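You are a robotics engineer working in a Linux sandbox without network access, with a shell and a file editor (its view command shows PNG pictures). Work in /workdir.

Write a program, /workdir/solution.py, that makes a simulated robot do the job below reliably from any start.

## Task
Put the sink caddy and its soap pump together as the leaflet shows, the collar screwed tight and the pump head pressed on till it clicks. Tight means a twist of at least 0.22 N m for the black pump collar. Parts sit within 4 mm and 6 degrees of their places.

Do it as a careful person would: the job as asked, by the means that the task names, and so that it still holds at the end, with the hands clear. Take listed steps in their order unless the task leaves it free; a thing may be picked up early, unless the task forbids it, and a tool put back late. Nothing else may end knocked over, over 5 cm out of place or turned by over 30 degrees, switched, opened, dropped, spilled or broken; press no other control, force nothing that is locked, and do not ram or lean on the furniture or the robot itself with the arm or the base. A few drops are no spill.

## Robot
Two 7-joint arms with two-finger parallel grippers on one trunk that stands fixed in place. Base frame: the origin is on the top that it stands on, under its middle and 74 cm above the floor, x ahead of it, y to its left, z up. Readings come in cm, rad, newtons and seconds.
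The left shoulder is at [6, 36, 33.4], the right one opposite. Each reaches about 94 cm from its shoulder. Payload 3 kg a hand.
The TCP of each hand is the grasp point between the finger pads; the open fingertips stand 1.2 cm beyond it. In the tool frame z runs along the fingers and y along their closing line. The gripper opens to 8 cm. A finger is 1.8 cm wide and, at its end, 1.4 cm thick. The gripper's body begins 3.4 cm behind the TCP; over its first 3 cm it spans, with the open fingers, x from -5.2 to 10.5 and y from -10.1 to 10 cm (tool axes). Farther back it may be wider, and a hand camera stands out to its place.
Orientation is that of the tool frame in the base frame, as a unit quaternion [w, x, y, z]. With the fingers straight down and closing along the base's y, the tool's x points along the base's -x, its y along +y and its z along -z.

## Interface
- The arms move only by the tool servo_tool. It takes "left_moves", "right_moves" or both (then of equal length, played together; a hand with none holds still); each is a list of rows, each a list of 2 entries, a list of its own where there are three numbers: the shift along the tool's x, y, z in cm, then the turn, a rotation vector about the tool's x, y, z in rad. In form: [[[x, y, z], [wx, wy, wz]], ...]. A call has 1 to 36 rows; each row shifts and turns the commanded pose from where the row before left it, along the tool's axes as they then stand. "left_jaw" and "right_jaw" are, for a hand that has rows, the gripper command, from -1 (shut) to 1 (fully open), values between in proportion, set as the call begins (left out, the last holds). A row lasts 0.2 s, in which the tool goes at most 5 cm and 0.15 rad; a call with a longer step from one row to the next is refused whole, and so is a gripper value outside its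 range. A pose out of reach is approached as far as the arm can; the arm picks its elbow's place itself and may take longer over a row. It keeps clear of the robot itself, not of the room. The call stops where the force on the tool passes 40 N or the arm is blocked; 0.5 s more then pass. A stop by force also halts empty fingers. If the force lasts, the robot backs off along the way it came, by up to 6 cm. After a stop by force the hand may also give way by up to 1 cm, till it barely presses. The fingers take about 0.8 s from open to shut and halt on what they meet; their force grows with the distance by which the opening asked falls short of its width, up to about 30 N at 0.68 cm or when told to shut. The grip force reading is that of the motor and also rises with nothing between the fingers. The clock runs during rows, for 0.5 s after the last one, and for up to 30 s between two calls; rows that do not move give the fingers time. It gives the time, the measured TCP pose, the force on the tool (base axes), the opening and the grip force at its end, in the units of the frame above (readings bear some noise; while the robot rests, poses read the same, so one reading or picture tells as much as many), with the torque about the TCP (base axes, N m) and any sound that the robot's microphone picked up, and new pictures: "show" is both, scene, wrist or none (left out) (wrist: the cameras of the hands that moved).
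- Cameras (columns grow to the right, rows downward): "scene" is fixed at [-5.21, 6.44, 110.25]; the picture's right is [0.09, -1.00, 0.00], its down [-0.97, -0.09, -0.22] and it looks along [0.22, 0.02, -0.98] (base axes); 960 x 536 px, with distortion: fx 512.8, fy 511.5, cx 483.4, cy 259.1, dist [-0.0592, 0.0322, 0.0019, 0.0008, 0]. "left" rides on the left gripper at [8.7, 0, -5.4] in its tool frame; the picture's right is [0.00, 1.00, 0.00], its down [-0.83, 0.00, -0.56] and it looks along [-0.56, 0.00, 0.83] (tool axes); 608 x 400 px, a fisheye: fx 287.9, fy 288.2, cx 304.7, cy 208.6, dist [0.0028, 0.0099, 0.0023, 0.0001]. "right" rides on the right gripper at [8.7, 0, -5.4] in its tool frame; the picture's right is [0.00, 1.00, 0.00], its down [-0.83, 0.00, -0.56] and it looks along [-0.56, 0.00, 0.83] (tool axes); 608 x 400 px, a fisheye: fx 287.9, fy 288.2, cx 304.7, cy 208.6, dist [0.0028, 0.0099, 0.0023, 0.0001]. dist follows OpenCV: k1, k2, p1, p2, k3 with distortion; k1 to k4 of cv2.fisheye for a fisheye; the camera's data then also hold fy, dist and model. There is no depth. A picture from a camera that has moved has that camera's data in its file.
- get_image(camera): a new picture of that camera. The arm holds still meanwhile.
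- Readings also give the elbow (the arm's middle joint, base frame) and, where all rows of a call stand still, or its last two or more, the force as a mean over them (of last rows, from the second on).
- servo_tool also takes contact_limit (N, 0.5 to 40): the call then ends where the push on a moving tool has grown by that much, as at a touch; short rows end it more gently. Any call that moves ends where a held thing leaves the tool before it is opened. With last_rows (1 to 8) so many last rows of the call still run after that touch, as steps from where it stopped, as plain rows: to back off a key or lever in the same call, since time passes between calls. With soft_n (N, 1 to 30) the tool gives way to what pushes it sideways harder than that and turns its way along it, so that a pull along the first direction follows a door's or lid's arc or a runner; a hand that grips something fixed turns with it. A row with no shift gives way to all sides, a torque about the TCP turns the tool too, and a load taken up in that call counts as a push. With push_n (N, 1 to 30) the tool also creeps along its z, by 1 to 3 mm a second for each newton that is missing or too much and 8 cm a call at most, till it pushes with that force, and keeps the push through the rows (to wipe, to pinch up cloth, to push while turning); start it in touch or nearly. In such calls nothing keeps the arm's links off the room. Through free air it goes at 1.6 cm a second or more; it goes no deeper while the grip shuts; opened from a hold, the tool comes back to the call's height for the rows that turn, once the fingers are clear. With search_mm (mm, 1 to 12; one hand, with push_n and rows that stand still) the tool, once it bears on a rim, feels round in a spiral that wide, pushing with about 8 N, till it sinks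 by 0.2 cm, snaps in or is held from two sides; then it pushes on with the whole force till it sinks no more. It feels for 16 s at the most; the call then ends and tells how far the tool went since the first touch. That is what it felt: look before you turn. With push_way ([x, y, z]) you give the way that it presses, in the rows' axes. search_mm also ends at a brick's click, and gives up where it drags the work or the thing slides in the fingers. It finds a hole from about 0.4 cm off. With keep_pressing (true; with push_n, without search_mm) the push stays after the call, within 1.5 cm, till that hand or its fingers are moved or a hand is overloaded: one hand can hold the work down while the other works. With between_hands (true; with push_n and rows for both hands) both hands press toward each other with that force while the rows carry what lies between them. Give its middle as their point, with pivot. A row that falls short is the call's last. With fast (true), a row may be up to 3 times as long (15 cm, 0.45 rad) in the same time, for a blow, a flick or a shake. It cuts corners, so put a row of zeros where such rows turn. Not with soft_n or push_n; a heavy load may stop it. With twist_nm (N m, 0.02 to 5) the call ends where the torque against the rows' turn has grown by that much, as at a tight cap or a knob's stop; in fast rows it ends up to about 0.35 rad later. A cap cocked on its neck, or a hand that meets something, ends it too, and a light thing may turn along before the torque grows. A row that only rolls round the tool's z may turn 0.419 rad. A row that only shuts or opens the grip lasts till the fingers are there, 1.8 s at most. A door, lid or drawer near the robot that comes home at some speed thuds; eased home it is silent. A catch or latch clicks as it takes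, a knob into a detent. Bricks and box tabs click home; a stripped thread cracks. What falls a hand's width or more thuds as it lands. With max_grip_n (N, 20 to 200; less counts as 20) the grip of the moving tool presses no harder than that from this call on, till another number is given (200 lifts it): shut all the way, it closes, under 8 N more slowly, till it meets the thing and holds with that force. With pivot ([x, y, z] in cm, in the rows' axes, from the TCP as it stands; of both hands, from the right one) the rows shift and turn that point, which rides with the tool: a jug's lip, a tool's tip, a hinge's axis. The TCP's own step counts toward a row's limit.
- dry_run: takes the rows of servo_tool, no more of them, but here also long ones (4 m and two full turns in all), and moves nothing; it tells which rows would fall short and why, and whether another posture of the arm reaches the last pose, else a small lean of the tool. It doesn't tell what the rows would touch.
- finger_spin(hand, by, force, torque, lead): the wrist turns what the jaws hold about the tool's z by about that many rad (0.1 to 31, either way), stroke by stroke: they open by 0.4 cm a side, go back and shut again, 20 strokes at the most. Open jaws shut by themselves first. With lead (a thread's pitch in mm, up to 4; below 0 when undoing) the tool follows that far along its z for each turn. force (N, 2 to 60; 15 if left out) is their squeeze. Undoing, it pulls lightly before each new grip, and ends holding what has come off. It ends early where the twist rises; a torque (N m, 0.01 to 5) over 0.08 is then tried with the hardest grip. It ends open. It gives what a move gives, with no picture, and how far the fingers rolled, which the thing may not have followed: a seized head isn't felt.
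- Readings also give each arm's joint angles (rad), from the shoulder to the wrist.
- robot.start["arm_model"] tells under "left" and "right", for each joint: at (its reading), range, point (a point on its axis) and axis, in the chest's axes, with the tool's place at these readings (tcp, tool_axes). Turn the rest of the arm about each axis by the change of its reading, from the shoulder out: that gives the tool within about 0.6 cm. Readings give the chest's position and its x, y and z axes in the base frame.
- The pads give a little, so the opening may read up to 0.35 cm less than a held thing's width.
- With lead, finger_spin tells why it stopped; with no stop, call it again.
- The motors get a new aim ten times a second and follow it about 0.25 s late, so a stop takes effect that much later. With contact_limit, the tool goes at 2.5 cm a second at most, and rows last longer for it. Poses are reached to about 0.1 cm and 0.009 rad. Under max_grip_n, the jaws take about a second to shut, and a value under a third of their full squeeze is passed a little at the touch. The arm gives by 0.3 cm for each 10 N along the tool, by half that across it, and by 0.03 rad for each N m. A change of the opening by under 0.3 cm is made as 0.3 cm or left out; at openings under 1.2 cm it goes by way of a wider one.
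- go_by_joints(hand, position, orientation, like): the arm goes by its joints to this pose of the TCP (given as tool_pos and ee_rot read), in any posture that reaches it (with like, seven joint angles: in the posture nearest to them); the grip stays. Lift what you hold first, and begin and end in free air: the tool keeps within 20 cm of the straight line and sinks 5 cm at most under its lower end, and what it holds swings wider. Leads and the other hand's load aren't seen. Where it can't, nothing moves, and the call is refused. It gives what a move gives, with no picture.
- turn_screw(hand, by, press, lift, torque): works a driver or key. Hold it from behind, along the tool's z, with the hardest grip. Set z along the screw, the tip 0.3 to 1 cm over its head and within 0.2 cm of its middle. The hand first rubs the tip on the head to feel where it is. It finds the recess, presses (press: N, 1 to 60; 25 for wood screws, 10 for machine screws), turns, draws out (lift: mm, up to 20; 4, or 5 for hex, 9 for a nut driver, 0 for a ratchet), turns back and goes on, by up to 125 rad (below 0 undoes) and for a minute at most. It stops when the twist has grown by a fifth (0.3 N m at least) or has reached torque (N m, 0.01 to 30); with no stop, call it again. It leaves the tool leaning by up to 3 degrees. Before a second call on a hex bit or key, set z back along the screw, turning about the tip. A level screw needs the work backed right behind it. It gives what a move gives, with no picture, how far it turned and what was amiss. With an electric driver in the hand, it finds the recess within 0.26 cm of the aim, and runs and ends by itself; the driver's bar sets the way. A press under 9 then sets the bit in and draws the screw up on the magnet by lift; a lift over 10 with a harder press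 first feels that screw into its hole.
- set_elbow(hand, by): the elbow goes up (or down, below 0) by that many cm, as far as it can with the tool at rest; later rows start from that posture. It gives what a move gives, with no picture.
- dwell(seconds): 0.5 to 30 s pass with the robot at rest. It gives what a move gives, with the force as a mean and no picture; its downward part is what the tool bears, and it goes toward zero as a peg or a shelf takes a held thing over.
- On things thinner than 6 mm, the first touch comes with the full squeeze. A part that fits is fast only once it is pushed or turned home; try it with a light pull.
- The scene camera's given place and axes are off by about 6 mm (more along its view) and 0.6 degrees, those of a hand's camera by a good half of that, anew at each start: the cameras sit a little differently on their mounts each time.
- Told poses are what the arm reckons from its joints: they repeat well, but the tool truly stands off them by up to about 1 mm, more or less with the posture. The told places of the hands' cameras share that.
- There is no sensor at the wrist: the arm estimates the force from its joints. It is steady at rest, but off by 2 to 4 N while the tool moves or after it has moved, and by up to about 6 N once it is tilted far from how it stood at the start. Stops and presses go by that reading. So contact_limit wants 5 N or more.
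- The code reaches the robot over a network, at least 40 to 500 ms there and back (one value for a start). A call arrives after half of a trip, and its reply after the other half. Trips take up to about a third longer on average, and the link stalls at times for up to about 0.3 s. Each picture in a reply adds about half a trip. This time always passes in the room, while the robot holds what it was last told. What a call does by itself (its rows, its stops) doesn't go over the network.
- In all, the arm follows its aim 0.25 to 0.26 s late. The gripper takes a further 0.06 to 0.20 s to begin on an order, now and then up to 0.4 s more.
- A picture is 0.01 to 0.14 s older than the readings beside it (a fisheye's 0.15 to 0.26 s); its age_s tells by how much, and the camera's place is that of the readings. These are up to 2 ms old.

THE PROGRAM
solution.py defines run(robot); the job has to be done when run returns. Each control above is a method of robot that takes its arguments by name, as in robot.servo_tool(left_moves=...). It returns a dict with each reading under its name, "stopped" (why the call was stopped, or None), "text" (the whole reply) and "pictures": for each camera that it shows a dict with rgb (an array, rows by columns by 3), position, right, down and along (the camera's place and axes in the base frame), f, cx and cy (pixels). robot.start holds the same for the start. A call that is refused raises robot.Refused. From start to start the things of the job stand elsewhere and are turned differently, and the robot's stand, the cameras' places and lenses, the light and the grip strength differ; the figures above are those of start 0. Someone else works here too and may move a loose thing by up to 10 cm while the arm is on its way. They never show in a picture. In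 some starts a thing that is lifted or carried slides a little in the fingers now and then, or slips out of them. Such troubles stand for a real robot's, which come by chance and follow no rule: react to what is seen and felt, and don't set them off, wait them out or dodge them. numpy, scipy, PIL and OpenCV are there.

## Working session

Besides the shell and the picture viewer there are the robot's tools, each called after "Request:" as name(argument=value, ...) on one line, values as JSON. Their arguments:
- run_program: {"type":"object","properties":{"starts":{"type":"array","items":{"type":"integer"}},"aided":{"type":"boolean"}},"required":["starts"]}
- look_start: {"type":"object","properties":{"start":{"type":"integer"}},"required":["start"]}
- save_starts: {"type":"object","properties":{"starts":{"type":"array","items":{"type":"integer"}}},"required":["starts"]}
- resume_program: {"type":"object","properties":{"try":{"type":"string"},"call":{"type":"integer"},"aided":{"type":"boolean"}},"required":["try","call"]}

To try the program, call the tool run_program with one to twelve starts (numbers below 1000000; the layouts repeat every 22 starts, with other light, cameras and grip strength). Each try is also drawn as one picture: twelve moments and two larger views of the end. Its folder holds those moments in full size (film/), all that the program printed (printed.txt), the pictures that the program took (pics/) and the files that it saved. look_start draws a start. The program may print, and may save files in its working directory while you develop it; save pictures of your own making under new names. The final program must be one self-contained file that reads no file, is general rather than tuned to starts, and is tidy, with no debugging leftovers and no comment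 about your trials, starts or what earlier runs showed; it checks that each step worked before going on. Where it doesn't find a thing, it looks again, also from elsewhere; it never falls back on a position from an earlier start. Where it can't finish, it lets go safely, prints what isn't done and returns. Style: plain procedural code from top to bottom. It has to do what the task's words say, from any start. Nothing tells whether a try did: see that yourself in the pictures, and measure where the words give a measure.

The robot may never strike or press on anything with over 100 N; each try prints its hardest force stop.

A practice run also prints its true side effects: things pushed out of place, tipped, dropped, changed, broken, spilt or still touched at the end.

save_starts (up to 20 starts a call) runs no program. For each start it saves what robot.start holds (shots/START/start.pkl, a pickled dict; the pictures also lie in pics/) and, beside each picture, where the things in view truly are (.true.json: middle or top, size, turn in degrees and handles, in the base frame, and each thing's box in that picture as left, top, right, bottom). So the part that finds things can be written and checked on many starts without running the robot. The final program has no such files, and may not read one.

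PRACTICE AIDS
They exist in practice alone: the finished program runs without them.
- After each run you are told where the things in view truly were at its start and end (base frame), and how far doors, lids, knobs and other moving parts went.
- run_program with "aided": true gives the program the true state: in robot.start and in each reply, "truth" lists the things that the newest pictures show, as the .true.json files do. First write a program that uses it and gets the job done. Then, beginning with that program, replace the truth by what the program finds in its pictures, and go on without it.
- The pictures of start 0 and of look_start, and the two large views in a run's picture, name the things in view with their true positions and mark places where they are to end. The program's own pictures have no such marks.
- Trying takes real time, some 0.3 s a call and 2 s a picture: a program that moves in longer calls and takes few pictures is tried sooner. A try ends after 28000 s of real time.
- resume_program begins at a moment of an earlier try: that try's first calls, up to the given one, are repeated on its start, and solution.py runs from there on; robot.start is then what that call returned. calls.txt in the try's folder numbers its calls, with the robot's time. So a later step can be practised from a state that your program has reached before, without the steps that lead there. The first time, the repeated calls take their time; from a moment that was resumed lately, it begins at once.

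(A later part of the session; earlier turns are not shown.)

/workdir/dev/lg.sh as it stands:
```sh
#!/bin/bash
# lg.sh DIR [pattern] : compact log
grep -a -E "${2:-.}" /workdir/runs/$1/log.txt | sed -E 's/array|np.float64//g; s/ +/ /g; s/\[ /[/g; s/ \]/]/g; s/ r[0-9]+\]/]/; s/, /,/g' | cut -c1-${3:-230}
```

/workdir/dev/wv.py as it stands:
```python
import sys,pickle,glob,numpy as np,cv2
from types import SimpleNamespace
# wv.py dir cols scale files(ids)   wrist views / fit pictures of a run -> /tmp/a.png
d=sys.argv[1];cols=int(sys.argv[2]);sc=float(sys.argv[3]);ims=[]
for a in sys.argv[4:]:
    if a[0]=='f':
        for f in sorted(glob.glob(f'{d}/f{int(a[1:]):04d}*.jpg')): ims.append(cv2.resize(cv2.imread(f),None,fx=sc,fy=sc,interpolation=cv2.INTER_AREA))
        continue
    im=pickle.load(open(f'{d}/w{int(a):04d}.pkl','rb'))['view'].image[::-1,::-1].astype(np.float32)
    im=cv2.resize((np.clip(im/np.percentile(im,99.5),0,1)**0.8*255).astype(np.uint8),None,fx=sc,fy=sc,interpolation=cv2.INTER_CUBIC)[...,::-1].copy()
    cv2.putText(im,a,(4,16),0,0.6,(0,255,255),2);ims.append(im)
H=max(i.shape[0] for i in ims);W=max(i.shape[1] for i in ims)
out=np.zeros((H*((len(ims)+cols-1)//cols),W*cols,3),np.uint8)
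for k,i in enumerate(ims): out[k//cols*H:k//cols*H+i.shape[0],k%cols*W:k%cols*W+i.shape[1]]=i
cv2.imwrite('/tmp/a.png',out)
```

View /tmp/a.png

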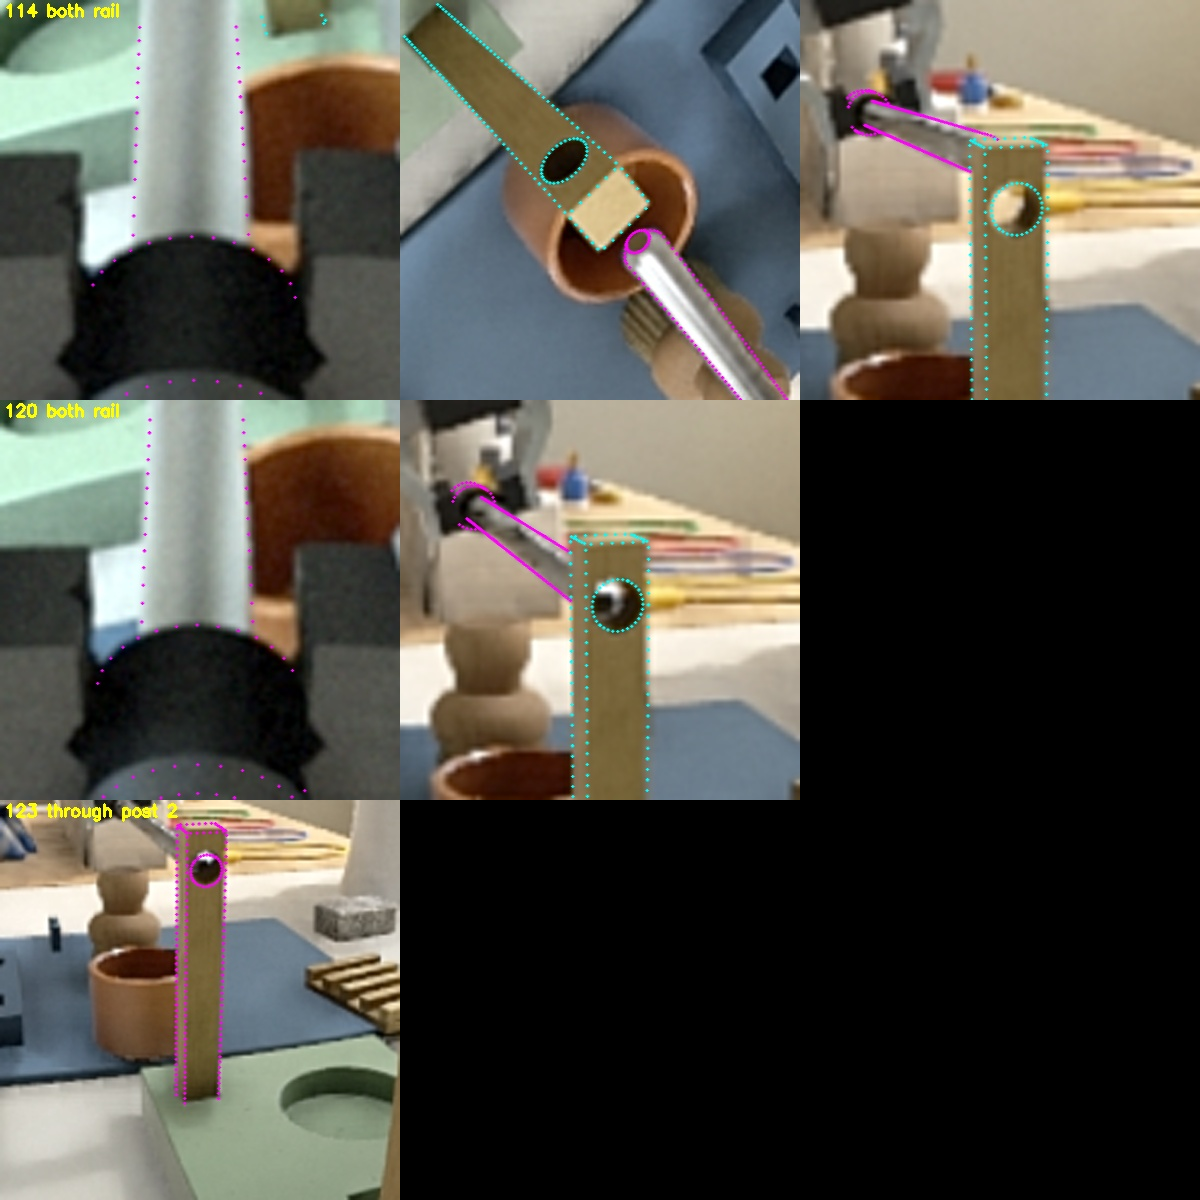

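```bash
cd /workdir; ls runs/018_start52 | grep -E "^w01[0-2]" | tr '\n' ' '; python dev/wv.py runs/018_start52 2 1 120 119 110 113; dev/lg.sh 018_start65 . 250 | grep -v -E "^\[[0-9]+ t[0-9]+\] +(try|perch|hole|in hand)" | sed -n '/MARK rail/,$p' | head -62
```

```text
w0102.pkl w0105.pkl w0110.pkl w0113.pkl w0114.pkl w0116.pkl w0117.pkl w0119.pkl w0120.pkl w0123.pkl w0127.pkl [119 t198] === MARK rail
[119 t198] plan rail ('right',(6.6),([0.5 ,0. ,19.45]),([-1.,0.,-0.]),([-1.36,0.43,1.67,2.86,2.51,-0.3 ,-2.22]))
[123 t215] confirm rail [35.29 -26.24 2.74] s0.80 lean[-57.3 0.01] 0.78 0.64 TRUE rail=[35.2,-26.3,2.7] y-90.0 t90
[125 t218] confirm rail [35.26 -26.23 2.76] s0.76 lean[-57.3 0.03] 0.75 0.64 TRUE rail=[35.2,-26.3,2.7] y-90.0 t90
[127 t221] gripped rail 1.68 1.75 [-0.6 0.2 1.2]
[129 t223] REFUSED go_by_joints it found no way there; nothing moved right [-1.14 0.39 1.57 2.88 2.37 -0.22 -1.99] [-0.15 0.09 0.72 2.51 1.15 0.37 -1.43]
[134 t231] base [33.99 10.88 1.18] 0.07 0.65 0.67 85.97 base=[34.0,10.8,1.2] y-90.0 t0
[136 t234] watch left 4.3 [38.84 14.19 18.32] [0.22 0.03 0.1 2.5 0.75 1.17 0.59]
[139 t241] watch left 4.7 [40.91 9.33 18.28] [0.32 -0.03 0.13 2.6 1.2 0.84 -2.35]
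[143 t249] both rail [38.08 -12.55 11.85] s0.58 lean[-0.18 -57.28] post 2 [37.87 -0.66 6.95] s0.76 lean[0.12 0.13] TRUE rail=[38.0,-12.5,11.8] y0.0 t89 post 2=[37.8,15.3,6.9] y91.0 t0
[143 t249] miss rail [-0.23 0.64 0.42]
[146 t251] both rail [37.78 -11.9 11.97] s0.46 lean[1. -57.28] post 2 [37.86 -0.67 6.94] s0.73 lean[0.1 0.29] TRUE rail=[37.8,-11.9,12.0] y1.0 t90 post 2=[37.8,15.3,6.9] y91.0 t0
[146 t251] miss rail [0.27 -0. 0.2]
[149 t253] both rail [37.79 -11.94 12.08] s0.51 lean[-0.01 -57.3] post 2 [37.84 -0.68 6.94] s0.72 lean[0.17 0.4] TRUE rail=[37.9,-11.9,12.1] y0.0 t91 post 2=[37.8,15.3,6.9] y91.0 t0
[149 t253] miss rail [0.07 0.03 -0.01]
[151 t257] slid rail None short 0.0 [-0.4 1.2 -1.9] [-0.01 -0. -0.03]
[152 t257] through post 2 [37.95 -0.27 6.92] s0.70 lean[0.83 5.12] [0.7 0.01 0.75 0.44 0.7 0.83] TRUE post 2=[37.8,15.3,6.9] y91.0 t0
[153 t263] watch left 2.97 [37.94 15.9 21.05] [0.54 -0.32 0.02 2.76 0.01 0.69 -1.02]
[155 t267] watch left 3.63 [44. 18.12 14.15] [0.37 0.15 -0.07 2.41 0.46 1.01 -2.65]
[158 t272] both rail [37.95 3.44 12.09] s0.53 lean[-1.15 -57.28] post 1 [37.85 15.36 6.97] s0.77 lean[0.07 -0.04] TRUE rail=[37.9,3.5,12.1] y0.0 t91 post 1=[37.8,-0.7,6.9] y90.0 t0
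[158 t272] miss rail [-0.3 0.69 -0.03]
[161 t274] both rail [37.59 4.03 12.15] s0.58 lean[1. -57.29] post 1 [37.83 15.32 6.97] s0.69 lean[0.2 0.13] TRUE rail=[37.7,4.0,12.1] y1.0 t90 post 1=[37.8,-0.7,6.9] y90.0 t0
[161 t274] miss rail [0.43 0.1 -0.09]
[164 t275] both rail [37.82 4. 12.12] s0.56 lean[-0.39 -57.29] post 1 [37.81 15.3 6.97] s0.69 lean[0.29 0.21] TRUE rail=[37.8,4.0,12.0] y0.0 t90 post 1=[37.8,-0.7,6.9] y90.0 t0
[164 t275] miss rail [-0.05 0.12 -0.07]
[166 t280] slid rail None short 0.16 [-1.1 -0.6 -0.4] [-0.01 -0.16 0.06]
[167 t280] through post 1 [37.85 15.68 6.95] s0.23 lean[0.03 5.85] [0.76 0.03 0.74 0.14 0.23 0.88] TRUE post 1=[37.8,-0.7,6.9] y90.0 t0
[168 t282] slid rail None short 0.15 [-1.2 0.5 -0.5] [-0.05 -0.15 0.04]
[173 t287] base [33.9 10.83 1.18] -0.05 0.73 0.78 3395.65 base=[34.0,10.8,1.2] y-90.0 t0
[173 t287] after rail [37.83 6.84 12.06] s0.72 lean[0.2 -57.3] [0.68 0.61] [0.08 -0.07 -0.02] 0.0 TRUE rail=[37.8,6.8,11.9] y0.0 t90
[173 t287] === MARK cup
[173 t287] plan cup ('right',(2.9),([-0.13,0. ,3.88]),([0.26,0. ,-0.97]),([0.83,0.01,-0.07,2.76,0.76,0.34,-1.83]))
[177 t299] confirm cup [34.48 -7.83 2.89] s0.83 lean[-0.06 -0.19] 0.75 0.7 TRUE cup=[34.6,-7.9,2.9] y77.0 t0
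[179 t302] confirm cup [34.5 -7.82 2.88] s0.84 lean[-0.04 -0.15] 0.76 0.7 TRUE cup=[34.6,-7.9,2.9] y77.0 t0
[181 t306] gripped cup 5.38 5.6 [-0.2 -0.3 0.7]
[188 t320] base [33.87 10.87 1.18] -0.09 0.76 0.79 2294.33 base=[34.0,10.8,1.2] y-90.0 t0
[190 t323] watch left 5.71 [37.19 20.44 15.97] [0.35 -0.22 -0.03 2.84 0.88 0.69 -2.26]
[193 t326] both cup [32.16 2.04 5.45] s0.74 lean[0.01 -0.01] base [33.89 10.85 1.19] s0.76 lean[0.07 -0.06] TRUE cup=[32.1,2.0,5.4] y-46.0 t0 base=[34.0,10.8,1.2] y-90.0 t0
[193 t326] miss cup [0.01 -0.01 -0.58]
[195 t331] slid cup None short 0.05 [-0.3 -0.3 -0.5] [0.05 0.01 0.05]
[200 t336] base [33.91 10.9 1.19] -0.06 0.68 0.84 3905.59 base=[34.0,10.8,1.2] y-90.0 t0
[200 t336] after cup [32.25 2.03 3.05] s0.73 lean[-0.23 -0.26] [0.56 0.5] [0.04 -0.04 -0.03] 0.01 TRUE cup=[32.1,2.0,3.1] y-46.0 t0
[200 t336] === MARK grid
[200 t336] plan grid ('right',(5.7),([0. ,0.22,2.02]),([-0. ,-0.26,-0.97]),([0.93,-0.07,-0.03,2.93,0.79,0.37,0.9]))
[204 t346] confirm grid [24.51 -10.07 1.5] s0.80 lean[0.62 -0.28] 0.79 0.73 TRUE grid=[24.5,-10.1,1.5] y137.0 t0
[206 t349] confirm grid [24.54 -10.1 1.48] s0.82 lean[0.1 0.05] 0.81 0.73 TRUE grid=[24.5,-10.1,1.5] y137.0 t0
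[208 t353] gripped grid 5.47 5.6 [-0.4 0.9 2.]
[215 t368] base [33.82 10.72 1.19] -0.02 0.31 0.82 1785.94 base=[34.0,10.8,1.2] y-90.0 t0
[217 t371] watch left 4.45 [37.36 17.76 16.87] [0.43 0. -0.19 2.58 0.72 1.16 -2.62]
[220 t376] both grid [30.67 11.48 6.14] s0.78 lean[-31.17 -0.12] base [33.81 10.79 1.18] s0.83 lean[0.07 -0.06] TRUE grid=[30.6,11.5,6.0] y90.0 t33 base=[34.0,10.8,1.2] y-90.0 t0
[220 t376] miss grid [-0.02 0.08 -0.62]
[222 t380] slid grid None short 0.09 [-0.6 0.7 3.8] [0. 0.02 0.09]
[227 t385] base [33.93 10.85 1.18] -0.11 0.53 0.82 3192.4 base=[34.0,10.8,1.2] y-90.0 t0
[227 t385] after grid [32.39 11.58 2.66] s0.54 lean[5.22 -0.05] [0.5 0.46 0.21] [0.17 -0.04 0.17] 0.09 TRUE grid=[31.2,11.6,2.9] y90.0 t8
[227 t385] plan grid None
[227 t385] TROUBLE grid there is no way to grip the grid
[231 t395] base [33.93 10.85 1.18] -0.11 0.5 0.83 3236.88 base=[34.0,10.8,1.2] y-90.0 t0
[231 t395] after grid [32.39 11.58 2.66] s0.54 lean[5.16 -0.04] [0.5 0.45 0.45] [0.17 -0.04 0.16] 0.09 TRUE grid=[31.2,11.6,2.9] y90.0 t8
[231 t395] plan grid None
[231 t395] TROUBLE grid there is no way to grip the grid
[235 t405] base [33.93 10.85 1.18] -0.11 0.5 0.82 3239.79 base=[34.0,10.8,1.2] y-90.0 t0
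[235 t405] after grid [32.39 11.58 2.67] s0.54 lean[5.23 -0.06] [0.5 0.45 0.45] [0.17 -0.04 0.17] 0.09 TRUE grid=[31.2,11.6,2.9] y90.0 t8
```

View /tmp/a.png

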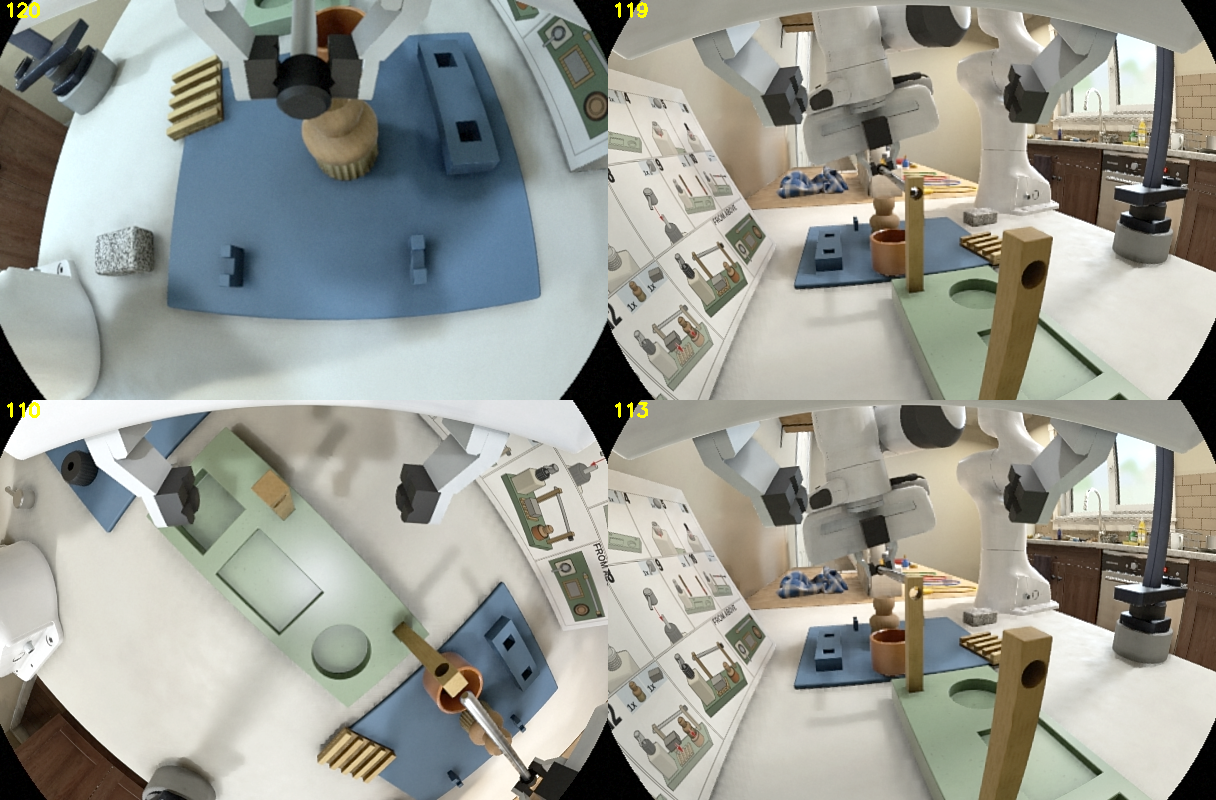

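```bash
cd /workdir; dev/lg.sh 018_start47 . 330 | grep -v -E "^\[[0-9]+ t[0-9]+\] +(try|perch|hole|watch)" | sed -n '/MARK barrel/,$p' | head -52
```

```text
[66 t128] === MARK barrel
[66 t128] plan barrel ('left',(2.1),([0.25,0. ,12.33]),([-0.5 ,0. ,-0.87]),([0.09,-0.05,0.06,2.5 ,-0.32,1.16,-0.43]))
[69 t145] confirm barrel [40.32 37.56 6.66] s0.80 lean[0.36 0.28] 0.8 0.78 TRUE barrel=[40.3,37.6,6.7] y-90.0 t0
[71 t148] confirm barrel [40.35 37.56 6.71] s0.75 lean[0.04 0.2] 0.74 0.78 TRUE barrel=[40.3,37.6,6.7] y-90.0 t0
[73 t151] gripped barrel 2.04 2.18 [-0.5 -0.5 -0.3]
[75 t153] in hand barrel ((0.72),([0.07,-0.03,0.04]),1) ((0.64),([0.03,-0.02,0.05]),0)
[78 t157] in hand barrel ((0.65),([0.07,-0.03,0.02]),0) ((0.58),([0.12,-0.03,-0.03]),0)
[78 t157] base [28.95 15.84 1.13] -0.06 0.74 0.75 1387.79 base=[29.0,15.8,1.2] y-90.0 t0
[84 t173] in hand barrel ((0.15),([0.35,0.1 ,0.03]),4) ((0.1),([2.14,0.03,0.06]),18) ((0.1),([-0.77,0.08,-0.33]),-5)
[84 t173] both barrel [45.36 35.36 33.05] s0.29 lean[-24.69 7.11] bottle [27.55 25.61 6.37] s0.80 lean[-0.08 0.17] TRUE barrel=[42.7,35.5,32.2] y-57.0 t6 bottle=[27.6,25.6,6.4] y0.0 t0
[84 t173] miss barrel [-17.52 -9.85 -20.95]
[87 t195] glide missed left None [0.01 0.4 0.] [-0.01 0. 0.] [0.2 -0.42 0.24 2.87 0.17 1.14 -0.01] left joints allow a turn about the tool's z of: [3.84,-2.618]
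[90 t196] in hand barrel ((0.15),([-0.11,0. ,0.04]),-1) ((0.2),([0.64,0.13,0.06]),7) ((0.19),([-0.83,0.07,-0.37]),-13) ((0.24),([2.99,0.03,0.6]),30)
[90 t196] both barrel [24.83 26.43 12.81] s0.46 lean[27.2 -7.8] bottle [27.47 25.66 6.37] s0.71 lean[-0.09 0.15] TRUE barrel=[24.5,26.0,12.7] y-60.0 t33 bottle=[27.6,25.6,6.4] y0.0 t0
[90 t196] miss barrel [2.35 -0.69 -0.69]
[91 t200] glide missed left None [0.12 -0.08 0.04] [-0. -0.15 -0.] [-0.43 -1.25 1.14 3.03 1.05 1.38 -0.62] left hand out of reach,approached as far as the arm can: row 5 (row 5: the arm would meet the other arm; short by 0.1 cm and 0.105 rad) | left joints allow a turn about the tool's z of: [2.967,-0.175]
[92 t201] glide missed left None [0.11 -0.07 0.05] [-0. -0.15 -0.01] [-0.44 -1.26 1.15 3.03 1.06 1.39 -0.63] left hand out of reach,approached as far as the arm can: row 1 (row 1: the arm would meet the other arm; short by 0.1 cm and 0.07 rad) | left joints allow a turn about the tool's z of: [2.967,0.0]
[92 t201] TROUBLE barrel the left hand did not arrive (out of reach)
[95 t202] in hand barrel ((0.16),([0.09,-0.02,0.07]),1) ((0.17),([3.47,-0.04,0.71]),35) ((0.18),([1.97,-0.03,-0.4]),15) ((0.24),([-1.17,0.04,-0.53]),-17)
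[98 t207] in hand barrel ((0.16),([0.06,0.04,0.06]),0) ((0.21),([-0.97,0.05,-0.36]),-15) ((0.24),([-1.55,-0.02,-1.18]),-22) ((0.23),([-1.32,-0.04,-0.25]),-14)
[98 t207] base [28.97 15.95 1.13] -0.22 0.73 0.76 1015.82 base=[29.0,15.8,1.2] y-90.0 t0
[104 t220] in hand barrel ((0.18),([-0.31,0.05,-0.15]),-4) ((0.12),([-1.45,0.03,-1.07]),-21) ((0.18),([-1.75,0.02,-0.95]),-22) ((0.13),([-1.22,0.02,-0.27]),-13)
[104 t220] both barrel [27.54 25.85 12.35] s0.29 lean[-0.14 -0.31] bottle [27.65 25.7 6.37] s0.72 lean[-0.09 0.16] TRUE barrel=[22.4,25.3,16.5] y-62.0 t71 bottle=[27.6,25.6,6.4] y0.0 t0
[104 t220] miss barrel [0.13 -0.16 -0.31]
[107 t222] in hand barrel ((0.18),([-0.18,0.06,-0.1]),-2) ((0.17),([-1.78,0.02,-1.05]),-23) ((0.17),([-1.51,-0.02,-0.94]),-20) ((0.17),([-1.16,-0.07,-0.47]),-14)
[107 t222] both barrel [26.14 25.78 12.74] s0.18 lean[19.14 -0.51] bottle [27.67 25.67 6.37] s0.69 lean[-0.09 0.16] TRUE barrel=[22.6,25.2,16.2] y-62.0 t71 bottle=[27.6,25.6,6.4] y0.0 t0
[107 t222] miss barrel [1.32 -0.12 -0.68]
[110 t224] in hand barrel ((0.21),([0.54,0.05,0.2]),5) ((0.12),([-0.31,0.09,-0.26]),-4) ((0.16),([-0.65,0. ,-0.59]),-12) ((0.16),([-0.98,-0.03,-0.91]),-18)
[110 t224] both barrel [26.71 25.6 12.2] s0.20 lean[8.99 0.17] bottle [27.63 25.71 6.36] s0.74 lean[-0.09 0.15] TRUE barrel=[23.2,25.1,14.0] y-47.0 t52 bottle=[27.6,25.6,6.4] y0.0 t0
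[110 t224] miss barrel [0.84 0.11 -0.17]
[113 t226] in hand barrel ((0.14),([0.03,0.05,-0.04]),0) ((0.08),([0.88,0.15,0.24]),8) ((0.13),([1.53,0.08,0.18]),17) ((0.1),([0. ,0. ,0.65]),0)
[113 t226] both barrel [28.42 25.64 11.97] s0.15 lean[-6.21 0.28] bottle [27.61 25.68 6.36] s0.64 lean[-0.08 0.16] TRUE barrel=[23.9,25.1,13.3] y-43.0 t43 bottle=[27.6,25.6,6.4] y0.0 t0
[113 t226] miss barrel [-0.73 0.03 0.06]
[116 t234] slid barrel stopped in row 24 (left hand): the force on the tool changed by as much as was asked; the commanded pose now lies on the row's line,as far along as the tool got short 1.36 [-0.5 -1.1 -0.6] [-0. -0.07 1.36]
[117 t252] searched None short 0.91 [-3.8 -3.5 7.8] [0.36 0.19 0.91] left joints allow a turn about the tool's z of: [4.887,-1.92] | the left tool went since the first touch: [0.35,0.25,-0.39]
[121 t256] in hand barrel ((0.15),([0.05,0. ,-0.02]),1) ((0.09),([-1.24,0.01,-0.85]),-13) ((0.12),([-1.22,0.01,-0.86]),-16)
[121 t256] both barrel [27.71 25.66 12.42] s0.14 lean[-0.09 0.26] bottle [27.57 25.7 6.36] s0.60 lean[-0.08 0.16] TRUE barrel=[22.3,25.6,15.7] y-57.0 t68 bottle=[27.5,25.6,6.4] y0.0 t0
[121 t256] miss barrel [-0.12 0.03 -0.4]
[124 t259] in hand barrel ((0.14),([0.1 ,0.02,-0.04]),1) ((0.07),([-0.78,-0.01,-1.15]),-6) ((0.08),([-0.17,-0. ,-0.73]),1)
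[124 t259] both barrel [27.7 25.71 11.9] s0.15 lean[-0.33 -0.11] bottle [27.55 25.69 6.36] s0.60 lean[-0.08 0.15] TRUE barrel=[22.3,25.7,15.1] y-57.0 t67 bottle=[27.5,25.6,6.4] y0.0 t0
[124 t259] miss barrel [-0.13 -0.02 0.12]
[127 t260] in hand barrel ((0.13),([0.06,-0. ,-0.02]),1) ((0.06),([-0.66,0. ,-1.27]),-6) ((0.07),([-0.23,-0.01,-0.72]),1)
[127 t260] both barrel [27.69 25.66 11.75] s0.12 lean[-0.35 0.21] bottle [27.57 25.68 6.36] s0.61 lean[-0.09 0.15] TRUE barrel=[22.3,25.7,15.0] y-57.0 t67 bottle=[27.5,25.6,6.4] y0.0 t0
[127 t260] miss barrel [-0.11 0.01 0.27]
[129 t268] slid barrel stopped in row 25 (left hand): the force on the tool changed by as much as was asked; the commanded pose now lies on the row's line,as far along as the tool got short 0.99 [-0.8 0.6 0.4] [0.04 -0.01 0.99]
[130 t285] searched None short 0.78 [2. -1.9 5.4] [-0.41 -0.12 0.78] left joints allow a turn about the tool's z of: [4.014,-1.92] | the left tool went since the first touch: [-0.47,-0.12,-0.2]
[131 t288] glide missed left None [0.04 0.01 -0.33] [-0.01 -0.01 0.] [0.33 -0.4 -0. 2.86 0.17 1.17 0.22] left joints allow a turn about the tool's z of: [4.887,-1.92]
[135 t292] in hand barrel ((0.11),([-0.19,0. ,-0.09]),-1) ((0.02),([-0.31,0.04,-1.71]),-8) ((0.08),([-1.34,-0.01,-0.89]),-14)
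[135 t292] both barrel [27.95 25.73 12.55] s0.14 lean[-2.79 -0.16] bottle [27.62 25.64 6.36] s0.61 lean[-0.09 0.14] TRUE barrel=[22.1,25.8,16.1] y-60.0 t70 bottle=[27.6,25.6,6.4] y-1.0 t0
[135 t292] miss barrel [-0.29 -0.09 -0.53]
[138 t294] in hand barrel ((0.18),([-0.23,0.01,-0.17]),-2) ((0.09),([-0.31,0. ,-0.17]),-3) ((0.14),([-1.43,0.05,-0.99]),-19) ((0.12),([-0.98,-0.01,-0.69]),-13)
[138 t294] both barrel [27.74 25.69 12.13] s0.20 lean[-1.4 0.03] bottle [27.63 25.65 6.35] s0.61 lean[-0.09 0.13] TRUE barrel=[22.0,25.7,15.9] y-63.0 t72 bottle=[27.6,25.6,6.4] y-1.0 t0
```

```bash
cd /workdir; dev/lg.sh 018_start60 "MARK|TROUBLE|glide missed|plan |after|bore|slid|searched|pressed|LEANT|REFUSED|spin" 420 
```

```text
[37 t54] === MARK bottle
[37 t54] plan bottle None
[43 t95] glide missed left stopped in row 5 (left hand): the force on the tool changed by as much as was asked; the commanded pose now lies on the row's line,as far along as the tool got [0.01 0.03 1.27] [-0. -0.01 0.] [0.11 0.46 -0.02 2.45 -0.21 -0.02 -2.94] left joints allow a turn about the tool's z of: [1.396,-6.109] | stopped in row 5 (left hand): the force on the tool changed by as much as was asked; the comman
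[43 t95] TROUBLE bottle the left hand did not arrive (stopped in row 5 (left hand): the force on the tool changed by as much as was asked; the commanded pose now lies on the row's line,as far along as the tool got)
[46 t99] plan bottle None
[76 t178] plan bottle ('left',(4.8),([0.43,0. ,8.45]),([-0.87,0. ,-0.5]),([-0.72,0.66,1.25,2.85,-2.45,0.23,1.27]))
[97 t219] slid bottle None short -0.03 [-1.8 -1.8 -3.4] [-0.06 0.03 -0.03]
[102 t224] after bottle [32.69 10.67 6.45] s0.73 lean[-0.34 -0.06] [0.68 0.62] [-0.03 0.05 -0.02] 0.0 TRUE bottle=[32.5,10.6,6.4] y0.0 t0
[102 t224] === MARK barrel
[102 t224] plan barrel ('left',(1.2),([-0. ,0. ,12.05]),([0.,0.,-1.]),([0.33,-0.17,0. ,2.65,-0. ,0.66,0.59]))
[123 t266] slid barrel None short 0.09 [-0.2 -0.2 5.9] [0.04 0.05 0.09]
[128 t271] after barrel [32.67 10.68 7.6] s0.54 lean[0.13 0.05] [0.53 0.48] [-0.06 -0.02 0.05] 0.01 TRUE barrel=[32.6,10.6,7.5] y-105.0 t0
[130 t274] bore barrel [32.73 10.69 7.54] s0.59 lean[-0.14 -0.07] 0.59 TRUE barrel=[32.6,10.6,7.5] y-105.0 t0
[130 t274] === MARK ball
[130 t274] plan ball ('left',(1.0),([-0. ,0. ,1.7]),([0.,0.,-1.]),([0.11,0.21,-0.01,2.49,0.25,0.67,0.41]))
[149 t308] slid ball None short 0.02 [-0.1 -1.2 1.1] [-0. -0. 0.02]
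[154 t315] bore barrel [32.73 10.67 7.55] s0.39 lean[-0.12 -0.05] 0.0 TRUE barrel=[32.6,10.6,7.5] y-105.0 t0
[154 t315] === MARK spring
[154 t315] plan spring ('left',(1.2),([-0. ,0. ,2.55]),([0.,0.,-1.]),([0.43,0.21,0. ,2.54,0. ,0.39,-0.1]))
[180 t353] slid spring None short -0.02 [1. -1.7 1.9] [-0.08 0. -0.02]
[185 t364] bore barrel [32.61 10.58 7.56] s0.38 lean[-0.15 0.02] 0.54 TRUE barrel=[32.6,10.6,7.5] y-104.0 t0
[185 t364] === MARK plunger
[185 t364] plan plunger ('left',(5.7),([0.91,-0.01,3.55]),([-0.99,0.01,0.12]),([0.08,0.17,-0.3 ,2.67,0.01,0.34,-1.9]))
[208 t401] slid plunger None short 0.04 [-0.3 -0.4 -0.6] [-0.01 0.02 0.04]
[213 t407] after plunger [32.71 10.74 14.46] s0.63 lean[-0.82 -0.02] [0.63 0.57] [-0.15 -0.09 0.06] 0.01 TRUE plunger=[32.6,10.7,14.4] y69.0 t2
[213 t407] === MARK collar
[213 t407] plan collar ('left',(1.7),([0.25,0. ,2.48]),([-0.5 ,0. ,-0.87]),([-0.06,0.04,0.07,2.74,-0.34,0.85,-0.23]))
[236 t456] slid collar stopped in row 18 (left hand): the force on the tool changed by as much as was asked; the commanded pose now lies on the row's line,as far along as the tool got short 0.08 [-2. -1.4 1.9] [-0.06 -0.02 0.08]
[241 t461] after collar [32.69 10.62 13.41] s0.87 lean[-0.01 -0.02] [0.74 0.34 0.66] [0.04 -0.14 0.96] 0.0 TRUE collar=[32.6,10.6,13.3] y164.0 t0
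[246 t491] spin [32.65 10.73 14.04] 5.77 fingers rolled: 6.301 | strokes: 3
[247 t520] spin [32.59 10.61 13.77] 5.77 fingers rolled: 6.301 | strokes: 3
[248 t550] spin [32.63 10.62 13.43] 5.77 fingers rolled: 6.301 | strokes: 3
[250 t551] STOP finger_spin the twist at the wrist rose to the torque asked for
[250 t575] spin [32.58 10.65 13.69] 5.73 fingers rolled: 0.209 | strokes: 2 | stopped: the twist at the wrist rose to the torque asked for
[256 t584] after collar [32.78 10.58 12.54] s0.62 lean[0.09 -0.16] [0.66 0.6 0.3 0.31] [0.09 -0.15 0.09] 0.0 TRUE collar=[32.6,10.6,12.4] y157.0 t0
[256 t584] === MARK head
[256 t584] plan head ('right',(3.8),([0.12,-0.04,1.78]),([-0.24,0.09,-0.97]),([0.95,0.84,0.4 ,1.52,-0.09,0.97,1.05]))
[263 t603] glide missed right None [-0.02 -0.08 1.91] [-0. -0.01 0.02] [0.95 0.87 0.4 1.54 -0.1 0.92 1.08] right hand out of reach,approached as far as the arm can: row 4 (row 4: the arm would meet the robot's body; short by 0.5 cm and 0.0 rad) | right joints allow a turn about the tool's z of: [0.0,-0.349]
[264 t604] glide missed right None [-0.03 -0.08 1.92] [-0. -0.01 0.02] [0.95 0.87 0.4 1.54 -0.1 0.92 1.08] right hand out of reach,approached as far as the arm can: row 1 (row 1: the arm would meet the robot's body; short by 0.6 cm and 0.0 rad) | right joints allow a turn about the tool's z of: [0.0,-0.349]
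[264 t604] TROUBLE head the right hand did not arrive (out of reach)
[266 t606] plan head ('right',(3.7),([0. ,-0. ,1.8]),([-0.,0.,-1.]),([0.66,0.92,0.82,1.67,-0.82,0.93,-1.55]))
[272 t624] glide missed right None [0.05 -0.04 1.79] [0. 0. -0.] [0.7 1.01 0.76 1.63 -0.87 0.87 -1.58] right hand out of reach,approached as far as the arm can: row 3 (row 3: the arm would meet the robot's body; short by 0.3 cm and 0.0 rad) | right joints allow a turn about the tool's z of: [1.396,0.0]
[273 t625] glide missed right None [0.05 -0.04 1.8] [0. 0. -0.] [0.7 1.01 0.76 1.63 -0.87 0.87 -1.58] right hand out of reach,approached as far as the arm can: row 1 (row 1: the arm would meet the robot's body; short by 0.4 cm and 0.0 rad) | right joints allow a turn about the tool's z of: [1.396,0.0]
[273 t625] TROUBLE head the right hand did not arrive (out of reach)
[276 t629] plan head ('right',(4.3),([0. ,-0. ,1.8]),([-0.,0.,-1.]),([0.69,0.89,0.77,1.68,-0.76,0.9 ,-1.31]))
[297 t670] slid head None short 0.14 [-1.6 0.2 4.] [0.01 0.06 0.14]
[298 t674] pressed None [-2.1 -0.3 10.4] snap [0.07 0.07 -0.03]
[304 t680] after head [30.7 10.79 16.55] s0.72 lean[-3.3 0.13] [0.7 0.17 0.63] [0.02 -0.02 -0.03] 0.07 TRUE head=[30.6,10.8,16.5] y-93.0 t3
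```

```bash
cd /workdir; dev/lg.sh 018_start47 . 250 | grep -E "^\[(7[89]|8[0-9]) "; sed -n 76,90p runs/018_start47/calls.txt | tr '\n' ';'; ls runs/018_start47 | grep -E "^w00[789]" | tr '\n' ' '; python dev/wv.py runs/018_start47 2 0.9 75 78 84 90
```

```text
[78 t157] in hand barrel ((0.65),([0.07,-0.03,0.02]),0) ((0.58),([0.12,-0.03,-0.03]),0)
[78 t157] base [28.95 15.84 1.13] -0.06 0.74 0.75 1387.79 base=[29.0,15.8,1.2] y-90.0 t0
[80 t163] watch right 5.4 [20.11 14.95 14.88] [1.44 0.24 -0.01 2.36 -1.36 0.73 -0.81]
[84 t173] in hand barrel ((0.15),([0.35,0.1 ,0.03]),4) ((0.1),([2.14,0.03,0.06]),18) ((0.1),([-0.77,0.08,-0.33]),-5)
[84 t173] both barrel [45.36 35.36 33.05] s0.29 lean[-24.69 7.11] bottle [27.55 25.61 6.37] s0.80 lean[-0.08 0.17] TRUE barrel=[42.7,35.5,32.2] y-57.0 t6 bottle=[27.6,25.6,6.4] y0.0 t0
[84 t173] miss barrel [-17.52 -9.85 -20.95]
[87 t195] glide missed left None [0.01 0.4 0.] [-0.01 0. 0.] [0.2 -0.42 0.24 2.87 0.17 1.14 -0.01] left joints allow a turn about the tool's z of: [3.84,-2.618]
76 155.7 s go_by_joints;77 156.9 s go_by_joints;78 157.0 s get_image;79 158.8 s servo_tool;80 162.9 s servo_tool;81 170.0 s go_by_joints;82 173.4 s go_by_joints;83 173.6 s get_image;84 173.8 s get_image;85 182.9 s servo_tool;86 190.8 s servo_tool;87 195.4 s servo_tool;88 196.4 s servo_tool;89 196.6 s get_image;90 196.8 s get_image;w0071.pkl w0075.pkl w0078.pkl w0083.pkl w0084.pkl w0089.pkl w0090.pkl w0095.pkl w0098.pkl 
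```

View /tmp/a.png

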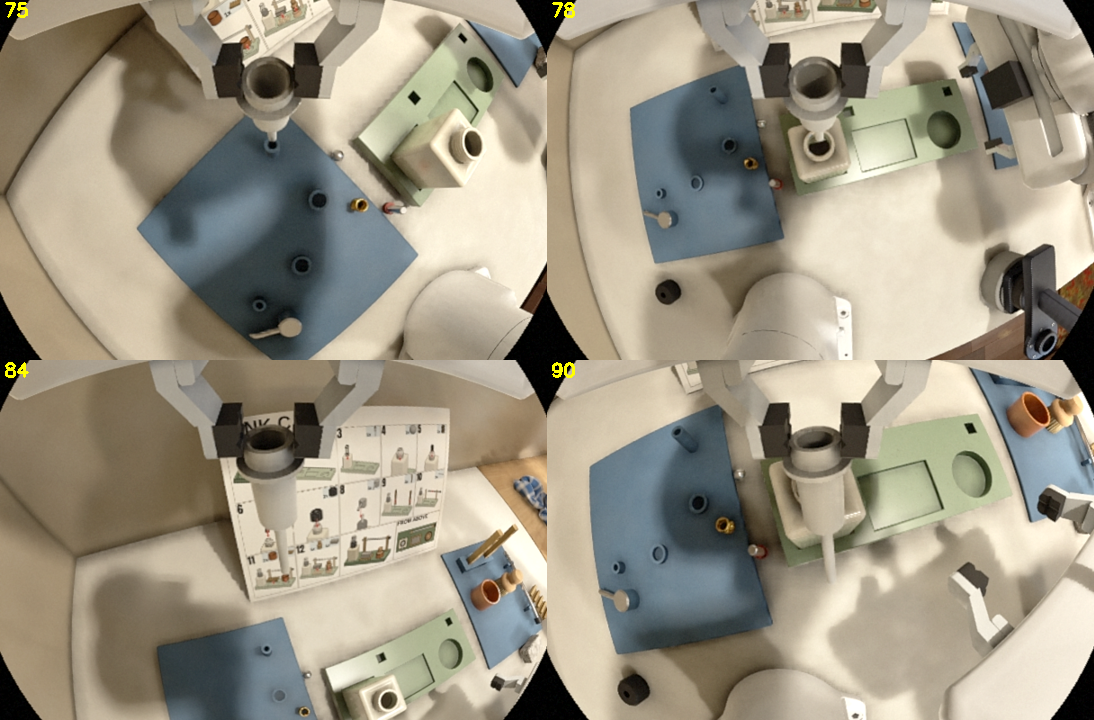

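```bash
cd /workdir; cat dev/lib.py dev/sv.py | head -40; cat dev/plans.py; python - <<'E'
import pickle
for s in (44,45):
    d=pickle.load(open(f'runs/018_start{s}/keep.pkl','rb'));print(len(d['out']))
    r=d['out'][3]
    for A,B,t in r['dry'][:2]: print(t[:700]);print()
    print(r['text'][-600:])
E
```

```text
import glob as _g
for _f in sorted(_g.glob('/workdir/src/[0-9]*.py')): exec(compile(open(_f).read(),_f,'exec'),globals())
import pickle,json,time,sys,os,glob
np.set_printoptions(precision=2,suppress=True,linewidth=200)
def load_start(s): return pickle.load(open(f'/workdir/shots/{s}/start.pkl','rb'))
exec(open('/workdir/dev/data.py').read())
def note(*a): pass
def dev_view(v): pass
def dev_fit(*a): pass
def revive(v):
    pic=dict(rgb=v.image,position=v.told[:3,3],right=v.told[:3,0],down=v.told[:3,1],along=v.told[:3,2],model='fisheye' if v.fisheye else None,dist=v.dist,f=v.focal[0],fy=v.focal[1],cx=v.centre[0],cy=v.centre[1])
    w=make_view(pic,v.hand);w.tools=v.tools;w.id=getattr(v,'id',0)
    if hasattr(v,'gaps'): w.boxes={h:hand_boxes(v.gaps[h]) for h in HANDS};w.balls={h:ball_places(h,v.joints[h])[0] for h in HANDS}
    else: w.boxes,w.balls=v.boxes,v.balls
    return w
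def load15(s):
    d='/workdir/runs/015_start%d'%s
    st=pickle.load(open(d+'/start.pkl','rb'));wake(Record(start=st))
    V=[revive(pickle.load(open(f,'rb'))['view']) for f in sorted(glob.glob(d+'/w*.pkl'))]
    return st,V,pickle.load(open(d+'/truth.pkl','rb'))
def tthings(truth):
    out={}
    for n,t in truth.items():
        th=make_thing(n,np.eye(4));R=turn(Z*(t['yaw']+90)*DEG)
        if t['tilt']>60 and n!='ball': R=turn(Z*(t['yaw']+90)*DEG)@turn(-Y*np.pi/2)
        th.pose=shift(t['centre'])@R@shift(-th.shape.middle);th.truth=t;out[n]=th
    return out
S15=[22,25,26,28,32,33,35,37,38,40,41,43]
def calib15(s):
    st,V,tr=load15(s);world.things=T=tthings(tr);world.origin=T['base'].pose[:3,3]*[1,1,0]
    big=[T[n] for n in ('base',*BOARDS)]
    loose=[loosen_thing(t,[1,1,0.03,0.001,0.001,0.03]) for t in big]+[loosen([world.mounts],h,world.lenses[h][:3,3],[0.3]*3+[0.006]*3) for h in HANDS]
    loose+=[loosen([v],'nudge',np.zeros(3),STEADY) for v in V[1:]];adjust(big,V[1:],loose,(8,5,3,2))
    return st,V,tr
# plan every step for the true layouts of shots/N (or 015 data):  plans.py N...
exec(open('/workdir/dev/sv.py').read())
NAMES={'square soap bottle':'bottle','white pump barrel':'barrel','steel valve ball':'ball','pump spring':'spring','pump plunger':'plunger','square rail post':'post','steel cloth rail':'rail','slatted drip grid':'grid','scouring stone':'stone','orange brush cup':'cup','wooden palm brush':'brush','black pump collar':'collar','steel pump head':'head','caddy leaflet':'leaflet','blue pump board':'pump board','blue caddy board':'caddy board','green caddy base':'base'}
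def layout(k):
    truth={}
    for s in (k,k+22):
        for f in glob.glob(f'/workdir/shots/{s}/pics/*.true.json'):
            j=json.load(open(f));L=[v for v in j.values() if isinstance(v,list)][0] if isinstance(j,dict) else j;post=0
            for t in L:
                n=NAMES.get(t['name'])
                if n=='post': post+=1;n='post %d'%post
                if n: truth.setdefault(n,t)
    for f in glob.glob('/workdir/runs/015_start*/truth.pkl'):
        if int(f.split('start')[1][:2])%22==k: truth.update(pickle.load(open(f,'rb')))
    for d in sorted(glob.glob('/workdir/runs/0*_start*')):
        ck=sorted(glob.glob(d+'/ck_*.pkl'))
        if ck and int(d.split('/')[-1][:3])>=17 and int(d.split('start')[1].split('_')[0])%22==k and int(ck[0][-8:-4])<70: truth.update(pickle.load(open(ck[0],'rb'))['truth'])
    wake(Record(start=load_start(k)));T=world.things=tthings(truth);world.floor=world.lowest=0;world.reply=dict(world.reply)
    if not all(n in T for n in LEVELS): return None
    world.origin=T['base'].pose[:3,3]*[1,1,0]
    for h in HANDS: world.reply[h+'_joint angles']=world.arms[h].rest
    for n,t in T.items():
        if n not in FURNITURE+('barrel','post 1','post 2','rail'): t.pose=settle(t,t.pose)
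    for n in PUMP+CADDY:
        if n not in T: T[n]=make_thing(n,shift(100,0,0));T[n].missing=True
    return T
if __name__=='__main__':
    only=[a for a in sys.argv[1:] if not a.isdigit()]
    for k in map(int,filter(str.isdigit,sys.argv[1:])):
        T=layout(k);out=[]
        if T is None: print(k,'no plates');continue
        for n in PUMP+CADDY:
            if not hasattr(T[n],'missing') and (not only or n in only):
                t0=time.time();p=plan_move(T[n],seat_of(n),setting_hands(n));dt=time.time()-t0
                if p is None or p.cost>6 or dt>8 or only: out.append('%s@%s %s %.0fs'%(n,np.round(middle_of(T[n])[:2]),p and (p.hand,round(float(p.cost),1),round(p.grip.open-p.grip.width,1)),dt))
            elif not only: out.append('?'+n)
            T[n].pose=place_of(n)
        print(k,'; '.join(out),flush=True)
70
left hand would fall short: row 5, 6, 7, 8, 9 (row 5: the arm would meet the robot's body; short by 0.4 cm and 0.0 rad; no clear posture reaches the last pose from here)

left hand would fall short: row 6, 7, 8, 9 (row 6: the arm would meet the robot's body; short by 2.0 cm and 0.0 rad; no clear posture reaches the last pose from here)

nt 4 at its end (1 is at the shoulder); short by 0.8 cm and 0.0 rad)
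right_tool_pos: [42.79, -35.92, 38.9]
right_ee_rot: [0.0, -0.15, 0.989, 0.0]
right_contact_force: [0.5, 1.5, -2.6]
right_torque: [-0.13, 0.02, 0.01]
right_finger_gap: 8.01
right_finger_force: 0.0
right_joint angles: [0.005, -0.6, -0.002, 2.499, -0.002, 1.243, -0.295]
right_elbow: [-5.1, -36.09, 64.1]
left joints allow a turn about the tool's z of: [3.665, -2.618]
chest position: [-0.0, -0.02, 33.4]
chest axes: [[1.0, 0.0, 0.0], [0.0, 1.0, 0.0], [0.0, 0.0, 1.0]]
hardest press of base, trunk or arm so far: 336 N
stops so far: 2
70
right hand would fall short: row 6, 7, 8, 9 (row 6: the arm would meet the robot's body; short by 0.4 cm and 0.0 rad; no clear posture reaches the last pose from here)

right hand would fall short: row 6, 7, 8, 9 (row 6: the arm would meet the robot's body; short by 1.9 cm and 0.0 rad; no clear posture reaches the last pose from here)

[17.01, -25.53, 15.59]
right_ee_rot: [0.265, 0.662, -0.646, 0.274]
right_contact_force: [0.6, 0.7, -2.8]
right_torque: [-0.45, 0.17, 0.19]
right_finger_gap: 7.94
right_finger_force: 0.0
right_joint angles: [1.395, -0.431, -0.302, 3.035, -0.44, 1.304, -0.136]
right_elbow: [7.41, -42.4, 65.41]
right hand out of reach, approached as far as the arm can: row 9 (row 9: joint 4 at its end (1 is at the shoulder); short by 0.7 cm and 0.0 rad)
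right joints allow a turn about the tool's z of: [2.269, -3.84]
chest position: [0.02, -0.0, 33.4]
chest axes: [[1.0, 0.0, 0.0], [0.0, 1.0, 0.0], [0.0, 0.0, 1.0]]
```

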